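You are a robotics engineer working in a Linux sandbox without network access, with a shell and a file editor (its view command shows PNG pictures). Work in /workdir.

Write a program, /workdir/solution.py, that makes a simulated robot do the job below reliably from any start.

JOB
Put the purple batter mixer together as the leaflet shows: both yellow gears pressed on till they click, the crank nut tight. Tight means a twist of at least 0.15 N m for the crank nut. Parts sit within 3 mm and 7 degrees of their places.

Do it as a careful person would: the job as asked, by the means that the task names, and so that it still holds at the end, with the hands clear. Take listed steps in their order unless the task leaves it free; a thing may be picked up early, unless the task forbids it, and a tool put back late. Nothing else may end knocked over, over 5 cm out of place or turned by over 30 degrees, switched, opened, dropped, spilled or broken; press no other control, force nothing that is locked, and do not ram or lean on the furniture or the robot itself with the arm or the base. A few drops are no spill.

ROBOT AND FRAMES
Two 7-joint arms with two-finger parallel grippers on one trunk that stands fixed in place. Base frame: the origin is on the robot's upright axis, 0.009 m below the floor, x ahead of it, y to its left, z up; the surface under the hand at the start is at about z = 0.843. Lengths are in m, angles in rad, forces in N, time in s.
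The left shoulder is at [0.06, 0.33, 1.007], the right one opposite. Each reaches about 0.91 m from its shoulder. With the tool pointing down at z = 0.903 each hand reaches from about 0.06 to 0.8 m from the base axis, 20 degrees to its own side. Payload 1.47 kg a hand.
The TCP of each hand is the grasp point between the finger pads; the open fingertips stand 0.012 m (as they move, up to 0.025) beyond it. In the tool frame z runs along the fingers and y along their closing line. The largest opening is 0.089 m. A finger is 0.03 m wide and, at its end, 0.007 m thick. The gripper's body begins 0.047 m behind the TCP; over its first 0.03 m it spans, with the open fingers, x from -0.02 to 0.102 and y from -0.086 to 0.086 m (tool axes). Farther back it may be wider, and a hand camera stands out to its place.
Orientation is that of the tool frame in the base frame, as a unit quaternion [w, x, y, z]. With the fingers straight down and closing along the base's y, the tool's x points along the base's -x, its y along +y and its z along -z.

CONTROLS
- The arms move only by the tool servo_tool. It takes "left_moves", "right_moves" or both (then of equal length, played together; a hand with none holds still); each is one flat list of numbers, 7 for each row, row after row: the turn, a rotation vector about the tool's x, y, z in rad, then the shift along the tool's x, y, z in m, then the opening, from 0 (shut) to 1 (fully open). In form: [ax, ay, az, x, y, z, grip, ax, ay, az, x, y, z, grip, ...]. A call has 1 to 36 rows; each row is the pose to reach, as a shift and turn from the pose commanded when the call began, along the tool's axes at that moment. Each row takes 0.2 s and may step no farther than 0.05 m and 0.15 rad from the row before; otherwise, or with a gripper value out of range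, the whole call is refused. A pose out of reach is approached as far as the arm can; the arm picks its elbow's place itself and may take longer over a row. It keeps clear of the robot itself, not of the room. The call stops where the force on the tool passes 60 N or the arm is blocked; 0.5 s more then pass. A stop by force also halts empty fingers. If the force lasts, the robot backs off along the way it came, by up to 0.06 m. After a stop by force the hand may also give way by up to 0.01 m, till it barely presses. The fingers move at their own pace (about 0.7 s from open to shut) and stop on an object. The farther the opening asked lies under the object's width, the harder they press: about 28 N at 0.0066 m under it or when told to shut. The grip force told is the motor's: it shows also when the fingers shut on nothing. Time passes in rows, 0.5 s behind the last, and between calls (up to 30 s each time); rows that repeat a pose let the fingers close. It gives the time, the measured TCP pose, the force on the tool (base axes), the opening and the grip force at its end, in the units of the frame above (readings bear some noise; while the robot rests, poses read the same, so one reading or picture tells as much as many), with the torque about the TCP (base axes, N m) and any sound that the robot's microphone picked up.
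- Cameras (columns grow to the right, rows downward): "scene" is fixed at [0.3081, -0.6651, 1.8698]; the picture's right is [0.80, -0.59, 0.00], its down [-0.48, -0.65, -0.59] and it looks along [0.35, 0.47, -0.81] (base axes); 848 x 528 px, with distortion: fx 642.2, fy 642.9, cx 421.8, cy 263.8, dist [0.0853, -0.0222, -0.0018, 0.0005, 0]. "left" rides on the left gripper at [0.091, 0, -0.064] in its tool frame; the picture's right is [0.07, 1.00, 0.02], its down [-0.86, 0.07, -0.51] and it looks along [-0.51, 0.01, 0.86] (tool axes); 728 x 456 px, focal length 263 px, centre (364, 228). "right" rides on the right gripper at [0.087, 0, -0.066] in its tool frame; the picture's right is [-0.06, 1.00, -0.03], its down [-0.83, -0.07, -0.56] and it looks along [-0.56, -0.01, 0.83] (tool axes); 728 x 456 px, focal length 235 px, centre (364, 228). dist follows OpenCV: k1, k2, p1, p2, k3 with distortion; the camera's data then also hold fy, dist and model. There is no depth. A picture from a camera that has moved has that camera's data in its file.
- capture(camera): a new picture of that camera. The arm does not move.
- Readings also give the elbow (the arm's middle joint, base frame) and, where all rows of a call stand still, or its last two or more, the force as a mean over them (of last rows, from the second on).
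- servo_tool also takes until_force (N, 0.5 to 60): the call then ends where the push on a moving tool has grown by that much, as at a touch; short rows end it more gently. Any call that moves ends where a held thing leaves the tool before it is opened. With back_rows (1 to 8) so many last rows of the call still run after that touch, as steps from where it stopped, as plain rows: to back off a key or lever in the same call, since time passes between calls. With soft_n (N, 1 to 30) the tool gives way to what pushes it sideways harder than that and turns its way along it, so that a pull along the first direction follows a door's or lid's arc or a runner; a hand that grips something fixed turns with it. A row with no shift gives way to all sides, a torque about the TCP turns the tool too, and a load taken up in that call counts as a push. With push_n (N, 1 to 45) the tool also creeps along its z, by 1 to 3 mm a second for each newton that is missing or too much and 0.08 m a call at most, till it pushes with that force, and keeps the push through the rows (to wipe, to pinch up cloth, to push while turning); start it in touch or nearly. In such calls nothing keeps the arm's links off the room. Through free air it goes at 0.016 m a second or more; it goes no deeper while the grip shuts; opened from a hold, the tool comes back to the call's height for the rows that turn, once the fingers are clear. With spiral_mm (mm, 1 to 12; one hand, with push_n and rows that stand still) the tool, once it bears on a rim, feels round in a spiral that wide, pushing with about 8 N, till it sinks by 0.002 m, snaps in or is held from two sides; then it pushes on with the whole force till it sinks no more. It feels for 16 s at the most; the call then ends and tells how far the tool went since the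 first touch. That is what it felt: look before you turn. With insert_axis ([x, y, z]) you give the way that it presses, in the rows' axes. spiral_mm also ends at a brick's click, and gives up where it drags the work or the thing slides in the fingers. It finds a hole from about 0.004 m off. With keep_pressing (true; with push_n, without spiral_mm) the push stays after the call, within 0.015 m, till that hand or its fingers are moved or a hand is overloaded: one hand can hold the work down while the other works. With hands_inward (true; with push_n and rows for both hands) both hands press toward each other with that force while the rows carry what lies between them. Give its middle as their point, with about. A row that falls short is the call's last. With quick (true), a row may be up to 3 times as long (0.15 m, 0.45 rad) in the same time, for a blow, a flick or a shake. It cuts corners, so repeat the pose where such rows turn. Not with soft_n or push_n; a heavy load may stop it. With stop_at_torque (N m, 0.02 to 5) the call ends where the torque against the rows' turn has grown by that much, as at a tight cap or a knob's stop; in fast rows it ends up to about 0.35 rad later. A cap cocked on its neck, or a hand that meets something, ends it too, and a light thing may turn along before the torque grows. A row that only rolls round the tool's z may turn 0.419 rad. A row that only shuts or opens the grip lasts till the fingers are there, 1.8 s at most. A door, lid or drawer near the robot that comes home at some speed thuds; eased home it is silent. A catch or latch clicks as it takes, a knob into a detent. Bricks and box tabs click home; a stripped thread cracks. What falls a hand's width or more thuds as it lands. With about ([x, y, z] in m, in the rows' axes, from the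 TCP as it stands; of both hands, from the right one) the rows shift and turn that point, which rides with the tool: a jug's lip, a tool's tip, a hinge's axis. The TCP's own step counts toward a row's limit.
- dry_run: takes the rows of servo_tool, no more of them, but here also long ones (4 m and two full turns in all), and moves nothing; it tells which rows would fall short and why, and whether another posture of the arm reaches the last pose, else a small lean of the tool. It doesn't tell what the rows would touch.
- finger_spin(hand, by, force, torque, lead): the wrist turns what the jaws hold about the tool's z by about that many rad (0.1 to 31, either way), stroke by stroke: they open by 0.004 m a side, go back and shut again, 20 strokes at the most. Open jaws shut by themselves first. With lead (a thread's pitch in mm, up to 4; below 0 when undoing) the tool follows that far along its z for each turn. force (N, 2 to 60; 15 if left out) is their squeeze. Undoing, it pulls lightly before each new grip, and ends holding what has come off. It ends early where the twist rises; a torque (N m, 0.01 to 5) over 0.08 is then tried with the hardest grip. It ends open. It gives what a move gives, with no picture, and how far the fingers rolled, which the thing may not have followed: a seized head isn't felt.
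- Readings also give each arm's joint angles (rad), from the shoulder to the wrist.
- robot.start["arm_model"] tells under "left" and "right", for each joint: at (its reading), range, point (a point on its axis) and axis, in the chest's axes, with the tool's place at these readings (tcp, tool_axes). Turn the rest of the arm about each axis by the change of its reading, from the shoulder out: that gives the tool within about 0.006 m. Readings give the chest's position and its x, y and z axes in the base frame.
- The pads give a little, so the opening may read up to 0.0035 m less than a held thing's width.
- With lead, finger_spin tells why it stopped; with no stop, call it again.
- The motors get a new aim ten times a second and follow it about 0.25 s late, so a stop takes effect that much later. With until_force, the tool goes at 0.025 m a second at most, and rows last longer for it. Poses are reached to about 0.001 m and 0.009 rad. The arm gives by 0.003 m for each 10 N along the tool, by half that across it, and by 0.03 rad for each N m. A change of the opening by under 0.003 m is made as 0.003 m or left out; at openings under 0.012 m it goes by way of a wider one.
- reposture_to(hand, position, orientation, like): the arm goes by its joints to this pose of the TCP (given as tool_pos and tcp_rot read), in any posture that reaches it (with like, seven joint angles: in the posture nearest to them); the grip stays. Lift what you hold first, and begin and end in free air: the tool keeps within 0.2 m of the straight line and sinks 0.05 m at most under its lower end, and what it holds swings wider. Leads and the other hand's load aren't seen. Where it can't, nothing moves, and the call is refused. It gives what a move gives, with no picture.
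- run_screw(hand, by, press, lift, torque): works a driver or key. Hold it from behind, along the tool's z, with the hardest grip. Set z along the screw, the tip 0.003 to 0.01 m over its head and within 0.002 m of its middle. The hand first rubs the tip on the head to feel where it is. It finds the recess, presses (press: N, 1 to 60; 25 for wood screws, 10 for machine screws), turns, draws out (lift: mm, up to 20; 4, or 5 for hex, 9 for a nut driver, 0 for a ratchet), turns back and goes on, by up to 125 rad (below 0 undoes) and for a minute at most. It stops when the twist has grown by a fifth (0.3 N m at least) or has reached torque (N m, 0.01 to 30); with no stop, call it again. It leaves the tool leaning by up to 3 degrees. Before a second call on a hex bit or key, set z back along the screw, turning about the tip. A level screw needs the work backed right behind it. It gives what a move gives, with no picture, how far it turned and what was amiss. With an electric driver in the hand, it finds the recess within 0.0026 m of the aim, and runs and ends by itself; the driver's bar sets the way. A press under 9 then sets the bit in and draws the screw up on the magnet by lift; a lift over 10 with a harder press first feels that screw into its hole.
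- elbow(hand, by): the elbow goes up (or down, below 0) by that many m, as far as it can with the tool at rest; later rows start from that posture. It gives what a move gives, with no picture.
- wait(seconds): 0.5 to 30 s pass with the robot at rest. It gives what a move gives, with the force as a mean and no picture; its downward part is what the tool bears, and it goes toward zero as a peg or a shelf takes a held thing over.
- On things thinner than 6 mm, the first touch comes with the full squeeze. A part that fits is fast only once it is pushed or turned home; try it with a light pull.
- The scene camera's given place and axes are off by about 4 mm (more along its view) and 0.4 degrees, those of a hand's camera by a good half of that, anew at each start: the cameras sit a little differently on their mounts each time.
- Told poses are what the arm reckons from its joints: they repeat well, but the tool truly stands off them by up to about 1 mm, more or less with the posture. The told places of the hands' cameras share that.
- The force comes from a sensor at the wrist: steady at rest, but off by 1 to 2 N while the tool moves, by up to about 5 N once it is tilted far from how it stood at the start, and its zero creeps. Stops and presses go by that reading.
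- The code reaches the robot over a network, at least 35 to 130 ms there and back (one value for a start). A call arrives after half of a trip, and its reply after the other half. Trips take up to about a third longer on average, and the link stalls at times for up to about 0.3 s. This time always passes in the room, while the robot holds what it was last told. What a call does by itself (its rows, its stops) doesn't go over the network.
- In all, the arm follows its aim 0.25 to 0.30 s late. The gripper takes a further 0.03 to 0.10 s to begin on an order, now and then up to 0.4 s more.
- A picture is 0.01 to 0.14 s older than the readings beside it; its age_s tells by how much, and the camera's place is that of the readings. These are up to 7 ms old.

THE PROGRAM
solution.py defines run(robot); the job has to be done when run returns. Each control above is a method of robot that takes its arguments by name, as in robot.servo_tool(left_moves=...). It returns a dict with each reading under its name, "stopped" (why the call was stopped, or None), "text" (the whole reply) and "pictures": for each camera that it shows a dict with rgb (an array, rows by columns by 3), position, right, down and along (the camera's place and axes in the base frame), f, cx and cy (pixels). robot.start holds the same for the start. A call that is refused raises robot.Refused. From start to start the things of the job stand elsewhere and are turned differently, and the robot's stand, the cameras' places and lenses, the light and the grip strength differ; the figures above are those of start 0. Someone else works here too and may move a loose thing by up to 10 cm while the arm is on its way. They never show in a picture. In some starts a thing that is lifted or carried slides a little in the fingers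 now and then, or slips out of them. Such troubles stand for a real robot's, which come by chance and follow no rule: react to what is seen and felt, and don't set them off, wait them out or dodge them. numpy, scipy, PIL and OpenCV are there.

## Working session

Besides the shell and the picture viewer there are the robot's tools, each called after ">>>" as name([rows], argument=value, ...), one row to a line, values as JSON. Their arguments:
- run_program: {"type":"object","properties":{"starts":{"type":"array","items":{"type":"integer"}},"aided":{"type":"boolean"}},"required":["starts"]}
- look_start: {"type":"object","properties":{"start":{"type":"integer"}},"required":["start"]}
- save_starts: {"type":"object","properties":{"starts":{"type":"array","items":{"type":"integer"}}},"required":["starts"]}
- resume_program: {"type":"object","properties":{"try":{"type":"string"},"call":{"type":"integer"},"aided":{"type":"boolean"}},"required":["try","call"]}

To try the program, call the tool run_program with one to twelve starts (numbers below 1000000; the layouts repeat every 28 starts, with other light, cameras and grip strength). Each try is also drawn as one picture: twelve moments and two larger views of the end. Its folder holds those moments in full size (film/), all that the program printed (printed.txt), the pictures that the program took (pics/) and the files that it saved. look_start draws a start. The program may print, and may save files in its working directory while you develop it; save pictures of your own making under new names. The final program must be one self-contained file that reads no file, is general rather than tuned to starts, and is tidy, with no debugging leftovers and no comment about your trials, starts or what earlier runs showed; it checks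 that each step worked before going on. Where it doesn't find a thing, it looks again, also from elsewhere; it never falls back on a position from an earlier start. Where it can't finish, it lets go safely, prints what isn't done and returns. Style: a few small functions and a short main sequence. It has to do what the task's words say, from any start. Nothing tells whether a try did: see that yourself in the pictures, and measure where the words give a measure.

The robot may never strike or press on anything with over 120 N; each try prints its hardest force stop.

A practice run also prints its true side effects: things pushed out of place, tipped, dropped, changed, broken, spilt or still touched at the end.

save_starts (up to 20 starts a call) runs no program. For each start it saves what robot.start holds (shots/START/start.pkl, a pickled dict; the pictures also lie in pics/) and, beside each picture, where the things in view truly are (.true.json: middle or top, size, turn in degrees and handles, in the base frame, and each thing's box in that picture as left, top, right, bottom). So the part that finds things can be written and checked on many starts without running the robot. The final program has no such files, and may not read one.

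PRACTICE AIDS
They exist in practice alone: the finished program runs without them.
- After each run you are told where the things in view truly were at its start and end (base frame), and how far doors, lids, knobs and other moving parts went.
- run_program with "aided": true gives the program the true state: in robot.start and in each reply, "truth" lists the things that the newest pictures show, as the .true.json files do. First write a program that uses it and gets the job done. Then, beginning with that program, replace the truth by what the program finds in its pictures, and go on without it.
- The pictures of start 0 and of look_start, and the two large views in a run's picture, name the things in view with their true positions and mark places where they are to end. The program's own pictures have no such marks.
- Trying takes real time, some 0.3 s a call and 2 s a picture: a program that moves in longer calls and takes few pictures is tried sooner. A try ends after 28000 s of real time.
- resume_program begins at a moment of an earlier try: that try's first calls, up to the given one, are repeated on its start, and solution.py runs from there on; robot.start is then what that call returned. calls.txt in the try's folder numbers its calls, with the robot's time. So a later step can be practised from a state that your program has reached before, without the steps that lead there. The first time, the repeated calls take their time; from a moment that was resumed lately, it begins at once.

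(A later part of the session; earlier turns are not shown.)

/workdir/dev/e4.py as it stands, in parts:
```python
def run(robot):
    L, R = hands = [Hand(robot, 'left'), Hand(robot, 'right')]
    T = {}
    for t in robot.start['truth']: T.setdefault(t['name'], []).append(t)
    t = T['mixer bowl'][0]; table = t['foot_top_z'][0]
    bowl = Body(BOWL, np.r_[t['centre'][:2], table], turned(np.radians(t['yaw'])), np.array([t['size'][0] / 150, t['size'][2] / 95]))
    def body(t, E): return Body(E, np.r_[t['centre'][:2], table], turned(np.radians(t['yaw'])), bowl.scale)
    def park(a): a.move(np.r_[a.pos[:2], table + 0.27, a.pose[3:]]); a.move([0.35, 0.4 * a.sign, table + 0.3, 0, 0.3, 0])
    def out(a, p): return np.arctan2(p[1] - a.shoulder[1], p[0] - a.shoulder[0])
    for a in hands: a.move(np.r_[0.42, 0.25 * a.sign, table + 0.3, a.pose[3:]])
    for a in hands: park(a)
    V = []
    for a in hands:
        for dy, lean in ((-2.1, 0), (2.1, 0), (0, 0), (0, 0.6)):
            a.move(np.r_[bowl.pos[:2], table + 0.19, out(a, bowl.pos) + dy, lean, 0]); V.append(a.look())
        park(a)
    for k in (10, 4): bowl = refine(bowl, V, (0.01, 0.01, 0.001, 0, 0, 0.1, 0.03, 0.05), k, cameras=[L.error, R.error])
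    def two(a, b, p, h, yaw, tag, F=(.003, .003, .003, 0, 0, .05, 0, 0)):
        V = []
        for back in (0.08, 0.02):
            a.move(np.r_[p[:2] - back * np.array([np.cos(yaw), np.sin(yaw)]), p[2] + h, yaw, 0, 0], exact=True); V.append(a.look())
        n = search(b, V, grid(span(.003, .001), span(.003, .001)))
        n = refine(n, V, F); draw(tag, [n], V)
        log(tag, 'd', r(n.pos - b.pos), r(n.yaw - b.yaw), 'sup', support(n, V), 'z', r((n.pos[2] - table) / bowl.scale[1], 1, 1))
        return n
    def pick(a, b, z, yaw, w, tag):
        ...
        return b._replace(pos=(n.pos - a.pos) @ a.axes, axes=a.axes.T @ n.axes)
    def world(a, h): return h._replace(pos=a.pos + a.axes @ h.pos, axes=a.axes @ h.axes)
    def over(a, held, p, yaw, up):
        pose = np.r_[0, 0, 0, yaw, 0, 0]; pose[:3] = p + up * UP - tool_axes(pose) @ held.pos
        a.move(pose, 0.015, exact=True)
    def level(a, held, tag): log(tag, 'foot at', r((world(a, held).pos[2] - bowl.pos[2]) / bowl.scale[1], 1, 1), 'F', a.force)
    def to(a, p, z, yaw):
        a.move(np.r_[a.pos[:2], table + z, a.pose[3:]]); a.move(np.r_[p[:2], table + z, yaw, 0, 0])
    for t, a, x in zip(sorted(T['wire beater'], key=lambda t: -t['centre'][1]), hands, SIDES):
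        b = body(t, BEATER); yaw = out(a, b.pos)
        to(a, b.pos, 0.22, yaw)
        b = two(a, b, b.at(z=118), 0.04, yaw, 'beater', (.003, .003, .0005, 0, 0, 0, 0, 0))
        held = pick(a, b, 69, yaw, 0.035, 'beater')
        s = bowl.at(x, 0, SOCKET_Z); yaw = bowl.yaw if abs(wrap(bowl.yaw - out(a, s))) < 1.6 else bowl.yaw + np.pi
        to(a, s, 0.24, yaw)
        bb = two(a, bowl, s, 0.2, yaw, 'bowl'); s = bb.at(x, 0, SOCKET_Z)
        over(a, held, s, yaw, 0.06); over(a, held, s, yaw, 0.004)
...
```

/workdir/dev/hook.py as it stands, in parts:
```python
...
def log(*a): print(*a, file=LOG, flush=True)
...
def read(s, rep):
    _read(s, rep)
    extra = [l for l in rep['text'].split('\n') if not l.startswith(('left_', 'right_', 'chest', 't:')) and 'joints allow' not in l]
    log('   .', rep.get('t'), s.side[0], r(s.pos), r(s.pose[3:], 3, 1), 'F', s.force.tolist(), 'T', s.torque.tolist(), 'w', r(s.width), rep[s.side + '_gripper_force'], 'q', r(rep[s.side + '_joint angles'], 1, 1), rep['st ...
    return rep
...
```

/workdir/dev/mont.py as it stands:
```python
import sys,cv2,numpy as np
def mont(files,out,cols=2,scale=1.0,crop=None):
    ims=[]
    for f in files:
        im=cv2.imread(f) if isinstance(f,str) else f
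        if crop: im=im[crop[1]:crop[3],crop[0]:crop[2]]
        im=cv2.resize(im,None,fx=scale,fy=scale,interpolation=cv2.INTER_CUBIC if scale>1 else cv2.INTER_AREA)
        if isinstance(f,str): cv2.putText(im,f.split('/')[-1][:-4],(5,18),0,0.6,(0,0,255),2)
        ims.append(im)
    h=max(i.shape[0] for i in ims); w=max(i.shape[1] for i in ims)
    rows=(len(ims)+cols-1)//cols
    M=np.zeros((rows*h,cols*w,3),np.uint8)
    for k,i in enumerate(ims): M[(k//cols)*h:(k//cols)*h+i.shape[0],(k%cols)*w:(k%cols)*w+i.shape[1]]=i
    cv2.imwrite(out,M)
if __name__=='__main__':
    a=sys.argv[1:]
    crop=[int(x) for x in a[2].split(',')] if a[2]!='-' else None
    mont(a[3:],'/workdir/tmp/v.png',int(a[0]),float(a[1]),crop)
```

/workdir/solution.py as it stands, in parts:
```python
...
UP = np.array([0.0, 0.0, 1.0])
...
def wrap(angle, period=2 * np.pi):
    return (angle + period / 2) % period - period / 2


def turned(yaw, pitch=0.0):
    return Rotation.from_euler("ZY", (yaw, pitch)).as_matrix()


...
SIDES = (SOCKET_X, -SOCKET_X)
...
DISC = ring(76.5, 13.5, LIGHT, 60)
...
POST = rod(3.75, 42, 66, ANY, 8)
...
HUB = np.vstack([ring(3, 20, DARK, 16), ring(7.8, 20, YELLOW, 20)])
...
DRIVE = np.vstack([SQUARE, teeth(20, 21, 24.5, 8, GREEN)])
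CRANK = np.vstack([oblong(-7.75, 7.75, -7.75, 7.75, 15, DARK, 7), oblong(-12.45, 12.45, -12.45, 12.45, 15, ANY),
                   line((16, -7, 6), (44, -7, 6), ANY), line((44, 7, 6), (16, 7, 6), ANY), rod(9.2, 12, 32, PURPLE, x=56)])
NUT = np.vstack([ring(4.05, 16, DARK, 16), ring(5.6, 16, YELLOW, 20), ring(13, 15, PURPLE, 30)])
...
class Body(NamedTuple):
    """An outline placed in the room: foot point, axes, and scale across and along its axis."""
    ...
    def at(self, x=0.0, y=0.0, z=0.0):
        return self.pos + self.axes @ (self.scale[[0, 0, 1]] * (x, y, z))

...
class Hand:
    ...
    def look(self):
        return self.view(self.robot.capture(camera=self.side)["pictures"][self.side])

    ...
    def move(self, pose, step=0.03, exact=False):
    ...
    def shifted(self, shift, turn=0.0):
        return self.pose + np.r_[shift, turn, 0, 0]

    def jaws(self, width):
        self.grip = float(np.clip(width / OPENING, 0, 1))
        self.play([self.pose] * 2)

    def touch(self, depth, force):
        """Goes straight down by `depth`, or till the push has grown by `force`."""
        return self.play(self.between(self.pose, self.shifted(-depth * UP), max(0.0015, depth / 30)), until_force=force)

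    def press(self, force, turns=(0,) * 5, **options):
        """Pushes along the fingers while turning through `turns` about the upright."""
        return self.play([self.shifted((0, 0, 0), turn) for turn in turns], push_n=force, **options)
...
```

View /workdir/tmp/v.png

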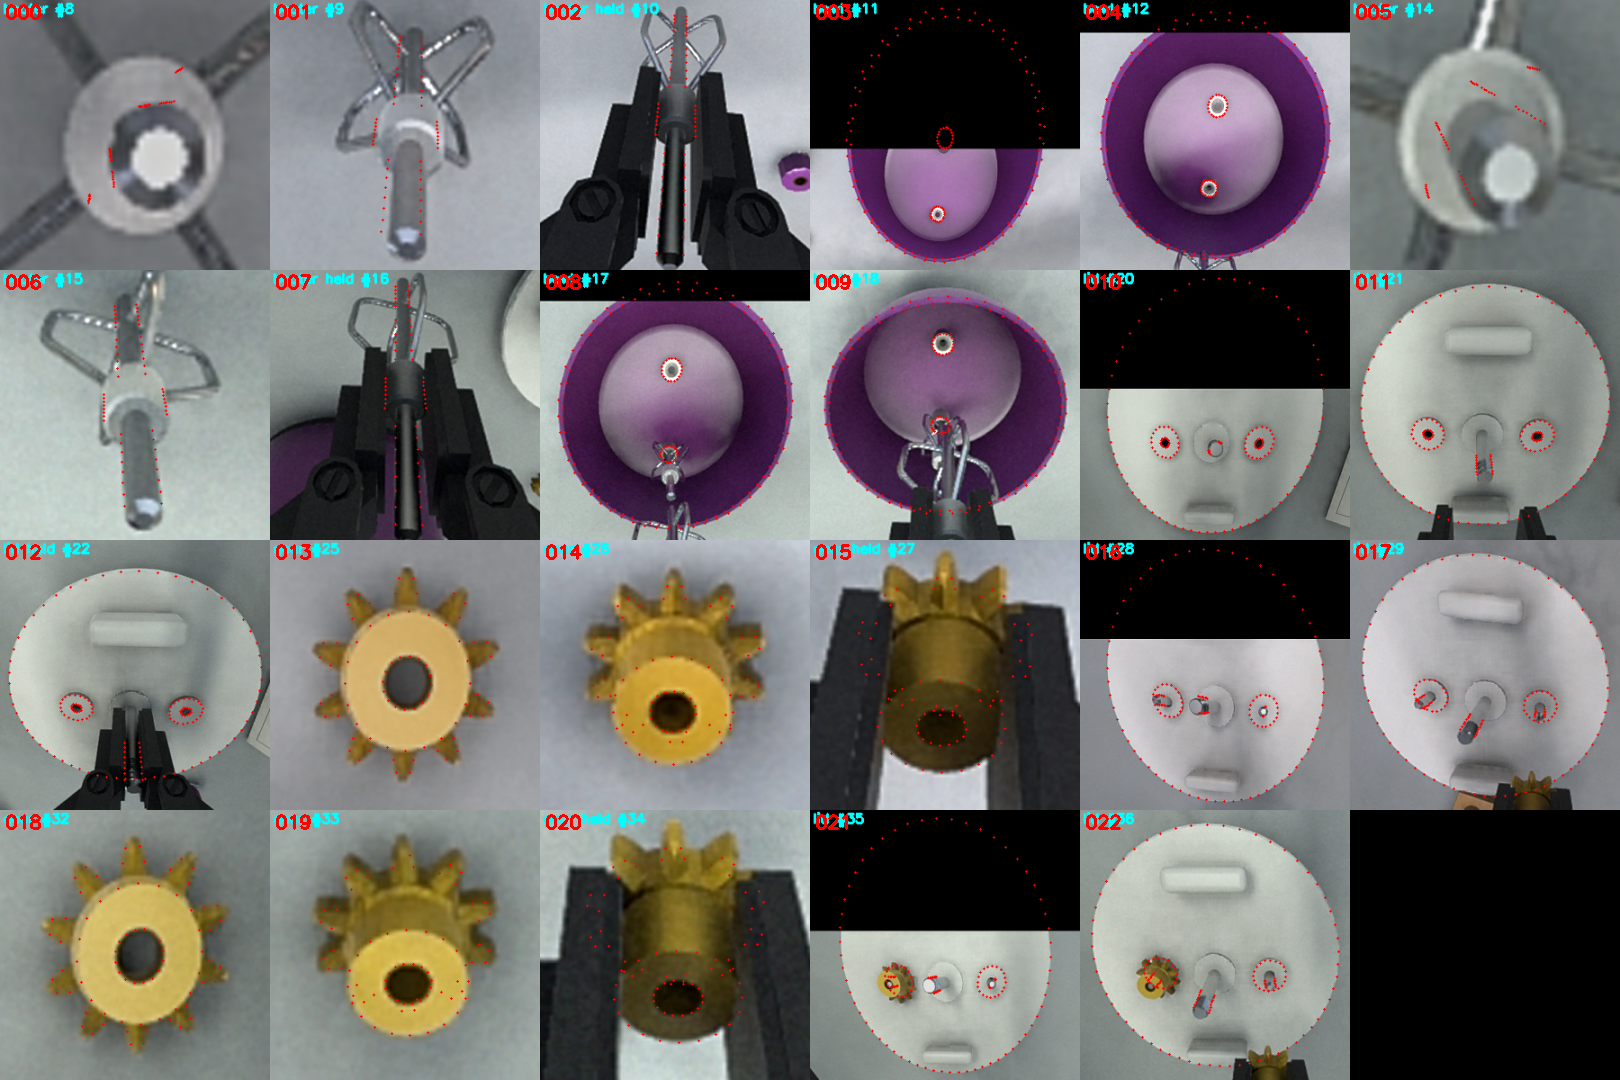

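```bash
cd /workdir
python3 - <<'E'
s=open('dev/e4.py').read()
a=s.index("    for a in hands: a.move(np.r_[0.42"); b=s.index("    def two("); c=s.index("    for t, a, x in zip(sorted(T['wire beater']")
head=s[:a].replace("L, R = hands = [Hand(robot, 'left'), Hand(robot, 'right')]","robot.start.setdefault('arm_model', pickle.load(open('/workdir/shots/15/start.pkl','rb'))['arm_model']); L, R = hands = [Hand(robot, 'left'), Hand(robot, 'right')]").replace("robot.start['truth']","[t for c in ('scene',) for t in __import__('json').load(open(f'/workdir/shots/15/pics/000_{c}.true.json'))['things']]")
tail='''
    S = pickle.load(open('/workdir/runs/007_start15/views.pkl', 'rb')); L.error[:] = S[0][1]; R.error[:] = S[4][1]
    lid = Body(np.vstack([DISC, POST] + [HUB + [x, 0, 16, 0, 0, 0, 0, 0, 0, 0] for x in SIDES]), bowl.at(z=88.5), turned(np.radians(161)), bowl.scale)
    a = L
    b = body(T['drive gear'][0], DRIVE); yaw = b.yaw + np.pi / 2
    to(a, b.pos, 0.17, yaw)
    b = two(a, b, b.at(z=40), 0.05, yaw, 'drive'); yaw = b.yaw + np.pi / 2
    held = pick(a, b, 26.5, yaw, 0.035, 'drive')
    yaw = out(a, lid.pos) + wrap(lid.yaw + np.pi / 2 - out(a, lid.pos), np.pi)
    to(a, lid.pos, 0.25, yaw)
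    lid = two(a, lid, lid.at(0, 0, 70), 0.07, yaw, 'lid')
    yaw = out(a, lid.pos) + wrap(lid.yaw + np.pi / 2 - out(a, lid.pos), np.pi)
    over(a, held, lid.at(0, 0, 70), yaw, 0.004)
    a.touch(0.065, 3); level(a, held, 'drive'); a.look()
    a.press(5, [0, .08, .16, .08, 0, -.08, -.16, -.08, 0, 0]); level(a, held, 'drive'); a.look()
    drive = world(a, held)
    a.jaws(0.026); a.move(a.shifted(0.07 * UP), 0.01); a.look(); park(a)
    a = R
    b = body(T['mixer crank'][0], CRANK); b = b._replace(pos=b.at(-27)); yaw = b.yaw
    to(a, b.pos, 0.17, yaw)
    b = two(a, b, b.at(z=15), 0.07, yaw, 'crank'); yaw = b.yaw
    held = pick(a, b, 3, yaw, 0.045, 'crank')
    yaw = out(a, lid.pos) + wrap(drive.yaw - out(a, lid.pos), np.pi / 2)
    to(a, lid.pos, 0.25, yaw)
    drive = two(a, drive, lid.at(0, 0, 70), 0.05, yaw, 'drive')
    yaw = a.pose[3] + wrap(drive.yaw - world(a, held).yaw, np.pi / 2)
    over(a, held, drive.at(0, 0, 56), yaw, 0.004)
    a.touch(0.045, 3); level(a, held, 'crank'); a.look()
    a.press(6); level(a, held, 'crank'); a.look()
    a.jaws(0.036); a.move(a.shifted(0.07 * UP), 0.01); a.look(); park(a)
    a = L
    b = body(T['crank nut'][0], NUT); yaw = out(a, b.pos)
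    to(a, b.pos, 0.2, yaw)
    b = two(a, b, b.at(z=16), 0.07, yaw, 'nut')
    held = pick(a, b, 3, yaw, 0.045, 'nut')
    yaw = out(a, lid.pos) + 2
    to(a, lid.pos, 0.25, yaw)
    lid = two(a, lid, lid.at(0, 0, 70), 0.05, yaw, 'lid')
    over(a, held, lid.at(0, 0, 70), yaw, 0.004)
    a.touch(0.02, 3); level(a, held, 'nut'); a.look()
    a.press(5, -np.arange(1, 15) * 0.3, stop_at_torque=0.15); level(a, held, 'nut'); a.look()
    for k in range(4):
        a.read(robot.finger_spin(hand=a.side, by=20, force=15, torque=0.25, lead=2)); level(a, held, 'nut'); a.look()
        if 'twist' in a.reply['text'] or 'torque' in str(a.reply['stopped']): break
    a.jaws(0.04); a.move(a.shifted(0.07 * UP), 0.01); a.look(); park(a)
'''
open('dev/e5.py','w').write(head+s[b:c]+tail)
E
sed -i "s/rep\['stopped'\] or '', extra or '')/extra or '')/" dev/hook.py
cat src/*.py dev/e5.py dev/hook.py > solution.py
```

```text
(no output)
```

>>> resume_program(try="007_start15", call=265, aided=true)

```text
start 15: the program crashed; ended at 340 s after 5 calls; force stops 0; side effects: none; picture: runs/008_start15/film.png
truly, at the start (base frame, m): mixer bowl middle [0.456, -0.176, 0.9], turned 160.0 degrees; wire beater middle [0.665, -0.161, 0.912], turned -135.0 degrees; wire beater middle [0.543, 0.165, 0.912], turned -111.0 degrees; mixer lid middle [0.67, -0.311, 0.887], turned 172.0 degrees; drive gear middle [0.694, 0.097, 0.872], turned -91.0 degrees; mixer crank middle [0.696, -0.46, 0.87], turned -22.0 degrees; small gear middle [0.502, -0.346, 0.862], turned -67.0 degrees; small gear middle [0.448, 0.042, 0.862], turned -136.0 degrees; crank nut middle [0.372, 0.113, 0.86], turned 12.0 degrees; beater holder middle [0.578, 0.021, 0.867], turned -128.0 degrees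; tumbler middle [0.508, 0.351, 0.899], turned 100.0 degrees; coffee crock middle [0.4, -0.546, 0.941], turned 160.0 degrees
truly, at the end (base frame, m): mixer bowl middle [0.457, -0.176, 0.9], turned 160.0 degrees; wire beater middle [0.422, -0.163, 0.917], turned -116.0 degrees; mixer lid middle [0.457, -0.176, 0.977], turned 162.0 degrees; drive gear middle [0.694, 0.097, 0.872], turned -91.0 degrees; mixer crank middle [0.696, -0.46, 0.87], turned -22.0 degrees; small gear middle [0.492, -0.188, 0.968], turned -56.0 degrees; small gear middle [0.422, -0.164, 0.968], turned 89.0 degrees; crank nut middle [0.372, 0.113, 0.86], turned 12.0 degrees; beater holder middle [0.578, 0.021, 0.867], turned -128.0 degrees; coffee crock middle [0.4, -0.546, 0.941], turned 160.0 degrees; tumbler middle [0.508, 0.351, 0.899], turned 100.0 degrees; batter mixer leaflet middle [0.892, -0.196, 0.988], turned -95.0 degrees
Traceback (most recent call last):
  File "solution.py", line 472, in run
    try: _run(robot)
         ~~~~^^^^^^^
  File "solution.py", line 402, in run
    to(a, b.pos, 0.17, yaw)
    ~~^^^^^^^^^^^^^^^^^^^^^
  File "solution.py", line 396, in to
    a.move(np.r_[a.pos[:2], table + z, a.pose[3:]]); a.move(np.r_[p[:2], table + z, yaw, 0, 0])
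                                                     ~~~~~~^^^^^^^^^^^^^^^^^^^^^^^^^^^^^^^^^^^^
  File "solution.py", line 348, in move
    raise Trouble(f"the {self.side} hand fell short")
<run_path>.Trouble: the left hand fell short
```

```bash
cd /workdir; d=$(ls -d runs/* | tail -1); echo $d; grep -v -E "^   \..*\] $" $d/log.txt | sed 's/the force on the tool changed.*got/TOUCH/' | cut -c1-520; python3 dev/mont.py 6 0.8 - $d/fits/*.png
```

```text
runs/008_start15
   . 337.4 l [689.6, 99.3, 1022.1] [-0.016, 0.006, 0.0] F [0.5, 0.2, 0.4] T [-0.05, 0.08, -0.02] w 88.8 0.1 q [0.3, 0.9, 0.0, 0.5, -0.0, 1.7, 0.3] ['left hand out of reach, approached as far as the arm can: row 16 (row 16: the arm is stretched; short by 0.005 m and 0.0 rad)']
   . 338.1 l [690.0, 99.5, 1020.5] [-0.016, 0.004, 0.0] F [0.6, 0.3, 0.3] T [-0.06, 0.1, -0.02] w 88.8 0.0 q [0.3, 0.9, 0.0, 0.5, -0.0, 1.7, 0.3] ['left hand out of reach, approached as far as the arm can: row 1 (row 1: the arm is stretched; short by 0.005 m and 0.0 rad)']
   . 338.9 l [690.0, 99.5, 1020.6] [-0.016, 0.004, 0.0] F [0.7, 0.3, 0.3] T [-0.06, 0.11, -0.02] w 88.8 0.1 q [0.3, 0.9, 0.0, 0.5, -0.0, 1.7, 0.3] ['left hand out of reach, approached as far as the arm can: row 1 (row 1: the arm is stretched; short by 0.005 m and 0.0 rad)']
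   . 339.7 l [689.9, 99.3, 1020.0] [-0.016, 0.004, 0.0] F [0.6, 0.3, 0.3] T [-0.05, 0.1, -0.01] w 88.8 0.1 q [0.3, 0.9, 0.0, 0.5, -0.0, 1.7, 0.3] ['left hand out of reach, approached as far as the arm can: row 1 (row 1: the arm is stretched; short by 0.005 m and 0.0 rad)']
cpu 0.04283727999999998[ WARN:0@0.009] global loadsave.cpp:275 findDecoder imread_('runs/008_start15/fits/*.png'): can't open/read file: check file path/integrity
Traceback (most recent call last):
  File "/workdir/dev/mont.py", line 18, in <module>
    mont(a[3:],'/workdir/tmp/v.png',int(a[0]),float(a[1]),crop)
    ~~~~^^^^^^^^^^^^^^^^^^^^^^^^^^^^^^^^^^^^^^^^^^^^^^^^^^^^^^^
  File "/workdir/dev/mont.py", line 7, in mont
    im=cv2.resize(im,None,fx=scale,fy=scale,interpolation=cv2.INTER_CUBIC if scale>1 else cv2.INTER_AREA)
cv2.error: OpenCV(4.12.0) /io/opencv/modules/imgproc/src/resize.cpp:4208: error: (-215:Assertion failed) !ssize.empty() in function 'resize'
```

```bash
cd /workdir && ls && wc -l src/*.py dev/*.py
```

```text
dev
pics
runs
shots
solution.py
src
start0
tmp
   29 src/00_head.py
   25 src/05_edges.py
   25 src/06_shapes.py
   45 src/10_view.py
  113 src/20_match.py
   36 src/30_find.py
   90 src/40_hand.py
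   35 dev/base0.py
   57 dev/base1.py
   30 dev/e1.py
   30 dev/e2.py
   28 dev/e3.py
   79 dev/e4.py
   78 dev/e5.py
   41 dev/h.py
   33 dev/hook.py
   18 dev/mont.py
  792 total
```

```bash
cd /workdir && cat src/*.py
```

```text
"""Assembles the batter mixer as its leaflet shows: beaters, lid, small gears, drive gear, crank, nut."""
import itertools
from typing import NamedTuple

import cv2
import numpy as np
from scipy import ndimage
from scipy.spatial.transform import Rotation

cv2.setNumThreads(1)
CO = 0.5
UP = np.array([0.0, 0.0, 1.0])
MOUNT_DOUBT = (0.002, 0.002, 0.004, 0.004, 0.004, 0.004)      # of a camera's told place (m) and axes (rad)


def unit(v):
    return v / (np.linalg.norm(v, axis=-1, keepdims=True) + 1e-12)


def wrap(angle, period=2 * np.pi):
    return (angle + period / 2) % period - period / 2


def turned(yaw, pitch=0.0):
    return Rotation.from_euler("ZY", (yaw, pitch)).as_matrix()


def box(xs, ys, zs):
    return np.array(list(itertools.product(xs, ys, zs)), float)
# ---------------------------------------------------------------- outlines of the parts, in mm of a 150 x 95 bowl

ANY, LIGHT, DARK = (0, 0, 0), (1, 0, 0), (-1, 0, 0)       # how the inside differs from the outside, in Lab
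PURPLE, GREEN, YELLOW = (-0.3, 0.85, -0.5), (-0.3, -0.8, 0.6), (0.3, 0, 1)


def ring(radius, z, sense, count=24, x=0):
    a = np.arange(count) * 2 * np.pi / count
    return np.array([[x + radius * c, radius * s, z, -s, c, 0, 0, *sense] for c, s in zip(np.cos(a), np.sin(a))])


def line(a, b, sense, count=6, radius=0):
    way = np.subtract(b, a)
    return np.array([[*(a + way * (k + 0.5) / count), *unit(way), radius, *sense] for k in range(count)])


def oblong(x0, x1, y0, y1, z, sense, count=5):
    corners = [(x0, y0, z), (x1, y0, z), (x1, y1, z), (x0, y1, z)]
    return np.vstack([line(corners[k - 1], corners[k], sense, count) for k in range(4)])


def rod(radius, z0, z1, sense, count=6, x=0):
    """Both sides of an upright cylinder's silhouette."""
    low, high = (x, 0, z0), (x, 0, z1)
    return np.vstack([line(low, high, sense, count, radius), line(high, low, sense, count, radius)])
def teeth(count, root, tip, z, sense):
    """The flanks of a gear's teeth; one tooth lies on the x axis."""
    tooth = np.vstack([line((root, -1.7, z), (tip, -0.7, z), sense, 2), line((tip, 0.7, z), (root, 1.7, z), sense, 2)])
    turns = (turned(2 * np.pi * k / count).T for k in range(count))
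    return np.vstack([np.c_[tooth[:, :3] @ turn, tooth[:, 3:6] @ turn, tooth[:, 6:]] for turn in turns])


SOCKET_X, SOCKET_Z, RIM_Z, BOSS_Z, COLLAR_Z = 34.5, 25.2, 95, 15.5, 73.5
SIDES = (SOCKET_X, -SOCKET_X)
RIM = ring(75, RIM_Z, PURPLE, 48)
SOCKETS = np.vstack([ring(8, SOCKET_Z, LIGHT, 20, x) for x in SIDES])
BOWL = np.vstack([RIM, ring(72, RIM_Z, DARK, 60), SOCKETS])
BEATER = np.vstack([rod(2.9, 2, 24, ANY), rod(2.9, 30, 60, ANY), rod(6, 66, 81, LIGHT, 8), rod(2.9, 85, 116, ANY, 8)])
DISC = ring(76.5, 13.5, LIGHT, 60)
HOLES = np.vstack([ring(3.2, BOSS_Z, DARK, 12, x) for x in SIDES])
BOSSES = np.vstack([ring(10.25, BOSS_Z, LIGHT, 20, x) for x in SIDES])
POST = rod(3.75, 42, 66, ANY, 8)
LID = np.vstack([DISC, HOLES, BOSSES, POST])
HUB = np.vstack([ring(3, 20, DARK, 16), ring(7.8, 20, YELLOW, 20)])
GEAR = np.vstack([HUB, teeth(10, 9.5, 13, 5, YELLOW)])
SQUARE = oblong(-4.15, 4.15, -4.15, 4.15, 40, DARK, 8)
DRIVE = np.vstack([SQUARE, teeth(20, 21, 24.5, 8, GREEN)])
CRANK = np.vstack([oblong(-7.75, 7.75, -7.75, 7.75, 15, DARK, 7), oblong(-12.45, 12.45, -12.45, 12.45, 15, ANY),
                   line((16, -7, 6), (44, -7, 6), ANY), line((44, 7, 6), (16, 7, 6), ANY), rod(9.2, 12, 32, PURPLE, x=56)])
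NUT = np.vstack([ring(4.05, 16, DARK, 16), ring(5.6, 16, YELLOW, 20), ring(13, 15, PURPLE, 30)])
# ---------------------------------------------------------------- pictures

class View:
    """A picture with its camera. `error` is the camera's mounting error (shift, turn), shared by its views."""

    def __init__(self, picture, error, hidden=()):
        self.data, self.error = picture, error
        rgb = picture["rgb"].astype(np.float32)
        self.open = np.ones(rgb.shape[:2], np.uint8)
        for corners in hidden:
            cv2.fillConvexPoly(self.open, cv2.convexHull(self.project(corners).astype(np.int32)), 0)
        shown = rgb[::4, ::4][self.open[::4, ::4] > 0]
        grey = shown[np.ptp(shown, axis=1) < 0.3 * shown.mean(1)]
        rgb *= 0.45 / np.median(grey if len(grey) > 200 else shown.mean(1), axis=0)
        self.lab = cv2.cvtColor(cv2.GaussianBlur(np.minimum(rgb, 1), (0, 0), 0.7), cv2.COLOR_RGB2Lab)

    def frame(self):
        told = np.array([self.data[k] for k in ("right", "down", "along")])
        return self.data["position"] + self.error[:3] @ told, cv2.Rodrigues(self.error[3:])[0] @ told

    def project(self, points):
        centre, frame = self.frame()
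        d, local = self.data, (points - centre) @ frame.T
        depth = np.maximum(local[..., 2], 0.004)
        x, y = np.clip(local[..., 0] / depth, -30, 30), np.clip(local[..., 1] / depth, -30, 30)
        if "dist" in d:
            k1, k2, p1, p2, k3 = d["dist"]
            r = np.minimum(x * x + y * y, 1.5)
            gain = 1 + r * (k1 + r * (k2 + r * k3)) + 2 * (p1 * y + p2 * x)
            x, y = x * gain + p2 * r, y * gain + p1 * r
        return np.stack([d["cx"] - CO + d["f"] * x, d["cy"] - CO + d.get("fy", d["f"]) * y], -1)

    def ray(self, pixel):
        d = self.data
        lens = np.array([[d["f"], 0, d["cx"] - CO], [0, d.get("fy", d["f"]), d["cy"] - CO], [0, 0, 1]])
        flat = cv2.undistortPoints(np.float64([[pixel]]), lens, np.float64(d.get("dist", np.zeros(5)))).ravel()
        return unit(np.r_[flat, 1] @ self.frame()[1])


def sample(image, pixels):
    """Bilinear values of an image at an array of pixels; zero outside it."""
    flat = pixels.reshape(-1, 2).astype(np.float32)
    grid = np.resize(flat, (len(flat) // 1000 + 1, 1000, 2))
    values = cv2.remap(image, grid, None, cv2.INTER_LINEAR)
    return values.reshape(-1, *image.shape[2:])[:len(flat)].reshape(pixels.shape[:-1] + image.shape[2:])
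# ---------------------------------------------------------------- matching outlines to pictures

class Body(NamedTuple):
    """An outline placed in the room: foot point, axes, and scale across and along its axis."""
    edges: np.ndarray
    pos: np.ndarray
    axes: np.ndarray
    scale: np.ndarray

    def at(self, x=0.0, y=0.0, z=0.0):
        return self.pos + self.axes @ (self.scale[[0, 0, 1]] * (x, y, z))

    def moved(self, change, basis=np.eye(3)):
        """Shifted (3), turned (3) and rescaled (2) by `change`; a list of changes gives as many bodies in one."""
        change = np.asarray(change, float)
        turn = Rotation.from_rotvec(change[..., 3:6] @ basis.T).as_matrix()
        gain = 1 + change[6:8] if change.shape == (8,) else 1
        return Body(self.edges, self.pos + change[..., :3] @ basis.T, turn @ self.axes, self.scale * gain)

    @property
    def yaw(self):
        return np.arctan2(self.axes[1, 0], self.axes[0, 0])


def outline(body, view):
    """Pixels of the body's edges in a view, and the picture's normals there, pointing inward."""
    back, size = np.swapaxes(body.axes, -1, -2), body.scale[[0, 0, 1]]
    points = body.pos[..., None, :] + body.edges[:, :3] * size @ back
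    along = body.edges[:, 3:6] @ back
    if body.edges[:, 6].any():
        points = points + unit(np.cross(along, view.frame()[0] - points)) * body.edges[:, 6:7] * size[0]
    pixels = view.project(points)
    tangent = unit(view.project(points + 1e-4 * along) - pixels)
    return pixels, tangent[..., ::-1] * (1, -1)


def contrast(body, view, pixels, normals, gap):
    """The step in colour across the outline, counted in the sense that each edge should have."""
    step = sample(view.lab, pixels + gap * normals) - sample(view.lab, pixels - gap * normals)
    sense = body.edges[:, 7:10]
    return np.where(sense.any(1), (step * sense).sum(-1), np.linalg.norm(step, axis=-1) - 2)


def search(body, views, changes, gap=1.5, basis=np.eye(3)):
    """The one of the changed bodies whose outline the views show best."""
    scores = []
    for chunk in np.array_split(changes, len(changes) * len(body.edges) // 200000 + 1):
        bodies, score = body.moved(chunk, basis), np.zeros(len(chunk))
        for view in views:
            pixels, normals = outline(bodies, view)
            strength = np.tanh(contrast(body, view, pixels, normals, gap) / 12)
            score += (np.maximum(strength, -0.2) * sample(view.open, pixels)).sum(1)
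        scores.append(score)
    return body.moved(changes[np.concatenate(scores).argmax()], basis)


def nearest_edges(body, view, reach):
    """Per outline point: its pixel, normal, the way along the normal to the picture's edge, and a weight."""
    pixels, normals = outline(body, view)
    steps = np.arange(-reach, reach + 0.1, 0.5)
    profile = contrast(body, view, pixels + steps[:, None, None] * normals, normals, 1.0)
    left, mid, right = profile[:-2], profile[1:-1], profile[2:]
    peaks = np.tanh(mid / 12) * ((mid > left) & (mid >= right) & (mid > 2.5))
    best = (peaks * (1 - 0.5 * (steps[1:-1, None] / reach) ** 2)).argmax(0), np.arange(len(pixels))
    way = steps[1:-1][best[0]] + 0.25 * (right - left)[best] / np.maximum((2 * mid - left - right)[best], 1e-6)
    return pixels, normals, np.clip(way, -reach, reach), peaks[best] * sample(view.open, pixels)


def refine(body, views, freedom, reach=4, basis=np.eye(3), cameras=()):
    """Least-squares fit of the outline to the views; `freedom` is the doubt in each of the body's 8 numbers.

    The mounting errors listed in `cameras` are fitted along with it, in place."""
    doubt = np.r_[freedom, np.tile(MOUNT_DOUBT, len(cameras))]
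    free, start = np.flatnonzero(doubt), [error.copy() for error in cameras]

    def apply(x):
        for k, error in enumerate(cameras):
            error[:] = start[k] + (x * doubt)[8 + 6 * k:14 + 6 * k]
        return body.moved((x * doubt)[:8], basis)

    x = np.zeros(len(doubt))
    for span in (reach, reach, (reach + 2) // 2, 2, 2, 2):
        found = [nearest_edges(apply(x), view, span) for view in views]
        pixels, normals, way, weight = (np.concatenate(part) for part in zip(*found))
        nudged = (apply(x + 1e-3 * np.eye(len(x))[k]) for k in free)
        slope = np.array([((np.concatenate([outline(b, v)[0] for v in views]) - pixels) * normals).sum(1) / 1e-3
                          for b in nudged])
        step = np.zeros(len(free))
        for width in span * np.array([1, 0.5, 0.25, 0.25]):
            trust = slope * weight / (1 + ((way - step @ slope) / width) ** 2) ** 2
            step = np.linalg.solve(trust @ slope.T + np.eye(len(free)), trust @ way - x[free])
        x[free] += step
    return apply(x)


def support(body, views):
    """The share of the body's outline that the views show."""
    hits = total = 0
    for view in views:
        pixels, _, way, weight = nearest_edges(body, view, 2)
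        hits += (np.minimum(2 * weight, 1) * (abs(way) < 1.2)).sum()
        total += sample(view.open, pixels).sum()
    return hits / max(total, len(body.edges) / 2)


def grid(*ranges):
    """All combinations of up to six ranges (shifts, then turns) as changes for `search`."""
    ranges += (0,) * (6 - len(ranges))
    return np.stack(np.meshgrid(*ranges), -1).reshape(-1, 6).astype(float)


def span(half, step):
    return np.arange(-round(half / step), round(half / step) + 1) * step
# ---------------------------------------------------------------- finding things

def tinted(view, colour):
    light, a, b = cv2.split(view.lab)
    masks = {PURPLE: (a > 11) & (b < -0.25 * a) & (b > -1.2 * a), GREEN: (a < -11) & (b > 4),
             YELLOW: (b > 20) & (b > 0.6 * light) & (a < 0.3 * b)}
    return masks[colour].astype(np.float32)


def votes(points, views, images):
    """The mean of the images at the points, over the views that show them; lowered where those are few."""
    total, count = np.zeros(points.shape[:-1]), np.full(points.shape[:-1], 0.5)
    for view, image in zip(views, images):
        values = sample(cv2.merge([image * view.open, view.open.astype(np.float32)]), view.project(points))
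        total, count = total + values[..., 0], count + values[..., 1]
    return total / count


def fit_sockets(bowl, views):
    """The bowl with this rim, turned and made as high as its two sockets show."""
    sockets = search(bowl._replace(edges=SOCKETS), views, grid(0, 0, span(0.014, 0.002), 0, 0, span(1.57, 0.04)))
    rim = bowl.at(z=RIM_Z)
    height = (rim - sockets.at(z=SOCKET_Z))[2] / (RIM_Z - SOCKET_Z)
    return Body(BOWL, rim - UP * RIM_Z * height, sockets.axes, np.array([bowl.scale[0], height]))


def find_bowl(views, ceiling):
    """The bowl, whose foot gives the table's height and whose size gives that of all parts."""
    points = np.moveaxis(np.mgrid[0.15:1.1:0.015, -0.7:0.7:0.015, ceiling - 0.55:ceiling - 0.1:0.015], 0, -1)
    score = ndimage.gaussian_filter(votes(points, views, [tinted(v, PURPLE) for v in views]) ** 2, 2.5)
    middle = points.reshape(-1, 3)[score.argmax()]
    bowl = Body(RIM, middle - 0.05 * UP, np.eye(3), np.full(2, 0.001))
    bowl = search(bowl, views, grid(span(0.03, 0.006), span(0.03, 0.006), span(0.04, 0.008)), gap=7)
    bowl = refine(bowl, views, (0.01, 0.01, 0.01, 0, 0, 0, 0.1, 0), reach=12)
    bowl = refine(fit_sockets(bowl, views), views, (0.01, 0.01, 0.01, 0, 0, 0.1, 0.03, 0.05), reach=5)
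    return bowl
# ---------------------------------------------------------------- the hands

FLIP = np.diag([1.0, -1.0, -1.0])
OPENING, TIP = 0.089, 0.025         # widest opening; how far nearly shut fingertips stand beyond the TCP


class Trouble(Exception):
    """A step didn't go as it should."""


def tool_axes(pose):
    """A pose is x, y, z, the heading of the camera's side, the lean toward it, and the lean sideways."""
    angles = np.asarray(pose, float)[..., 3:] * (1, -1, 1)
    return (Rotation.from_euler("ZYX", angles.reshape(-1, 3)).as_matrix() @ FLIP).reshape(angles.shape + (3,))


def pose_of(pos, axes):
    return np.concatenate([pos, Rotation.from_matrix(axes @ FLIP).as_euler("ZYX") * (1, -1, 1)], -1)


class Hand:
    def __init__(self, robot, side):
        self.robot, self.side, self.sign = robot, side, 1 if side == "left" else -1
        self.shoulder = np.add(robot.start["chest position"], robot.start["arm_model"][side]["point"][0])
        self.error, self.grip = np.zeros(6), 1.0
        self.read(robot.start)

    def read(self, reply):
        self.reply, self.pos = reply, np.array(reply[self.side + "_tool_pos"])
        self.axes = Rotation.from_quat(np.roll(reply[self.side + "_tcp_rot"], -1)).as_matrix()
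        self.pose, self.width = pose_of(self.pos, self.axes), reply[self.side + "_grip_width"]
        self.force, self.torque = np.array(reply[self.side + "_ft_force"]), np.array(reply[self.side + "_wrist_torque"])
        return reply

    def view(self, picture):
        """The picture as a view in which the fingers and the gripper's body are masked out."""
        half, tip = self.width / 2, TIP + 0.002 if self.width < 0.08 else 0.015
        solids = [box((-0.02, 0.03), (-0.06, 0.06), (-0.08, -0.05))]
        for s in (1, -1):
            solids.append(box((-0.017, 0.017), (s * (half - 0.001), s * (half + 0.012)), (-0.03, tip)))
            solids.append(box((-0.02, 0.022), (s * half, s * (half + 0.04)), (-0.08, tip - 0.037)))
        return View(picture, self.error, [self.pos + solid @ self.axes.T for solid in solids])

    def look(self):
        return self.view(self.robot.capture(camera=self.side)["pictures"][self.side])

    def play(self, poses, **options):
        """Runs through the poses, one a row."""
        poses = np.atleast_2d(poses)
        turns = Rotation.from_matrix(self.axes.T @ tool_axes(poses)).as_rotvec()
        rows = np.c_[turns, (poses[:, :3] - self.pos) @ self.axes, np.full(len(poses), self.grip)]
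        return self.read(self.robot.servo_tool(**{self.side + "_moves": rows.ravel().tolist()}, **options))

    def twist(self, pose):
        """The pose's heading against the way out from the shoulder; the wrist ends near half a turn either way."""
        out = pose[..., :2] - self.shoulder[:2]
        return wrap(pose[..., 3] - np.arctan2(out[..., 1], out[..., 0]))

    def between(self, a, b, step=0.03):
        """Rows from one pose to another, turning the way round that the wrist allows."""
        way = b - a
        way[3] = wrap(way[3] - self.twist(b) + self.twist(a)) + self.twist(b) - self.twist(a)
        count = int(max(np.linalg.norm(way[:3]) / step, np.abs(way[3:]).sum() / 0.14)) + 1
        return a + np.arange(1, count + 1)[:, None] / count * way

    def move(self, pose, step=0.03, exact=False):
        pose = np.asarray(pose, float)
        for _ in range(4):
            rows = self.between(self.pose, pose, step)
            if self.play(rows[:36])["stopped"]:
                raise Trouble(f"the {self.side} hand was stopped: {self.reply['stopped']}")
            if len(rows) <= 36 and np.linalg.norm(pose[:3] - self.pos) < (0.00025 if exact else 0.004):
                return
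        if np.linalg.norm(pose[:3] - self.pos) > 0.004:
            raise Trouble(f"the {self.side} hand fell short")

    def shifted(self, shift, turn=0.0):
        return self.pose + np.r_[shift, turn, 0, 0]

    def jaws(self, width):
        self.grip = float(np.clip(width / OPENING, 0, 1))
        self.play([self.pose] * 2)

    def touch(self, depth, force):
        """Goes straight down by `depth`, or till the push has grown by `force`."""
        return self.play(self.between(self.pose, self.shifted(-depth * UP), max(0.0015, depth / 30)), until_force=force)

    def press(self, force, turns=(0,) * 5, **options):
        """Pushes along the fingers while turning through `turns` about the upright."""
        return self.play([self.shifted((0, 0, 0), turn) for turn in turns], push_n=force, **options)
```

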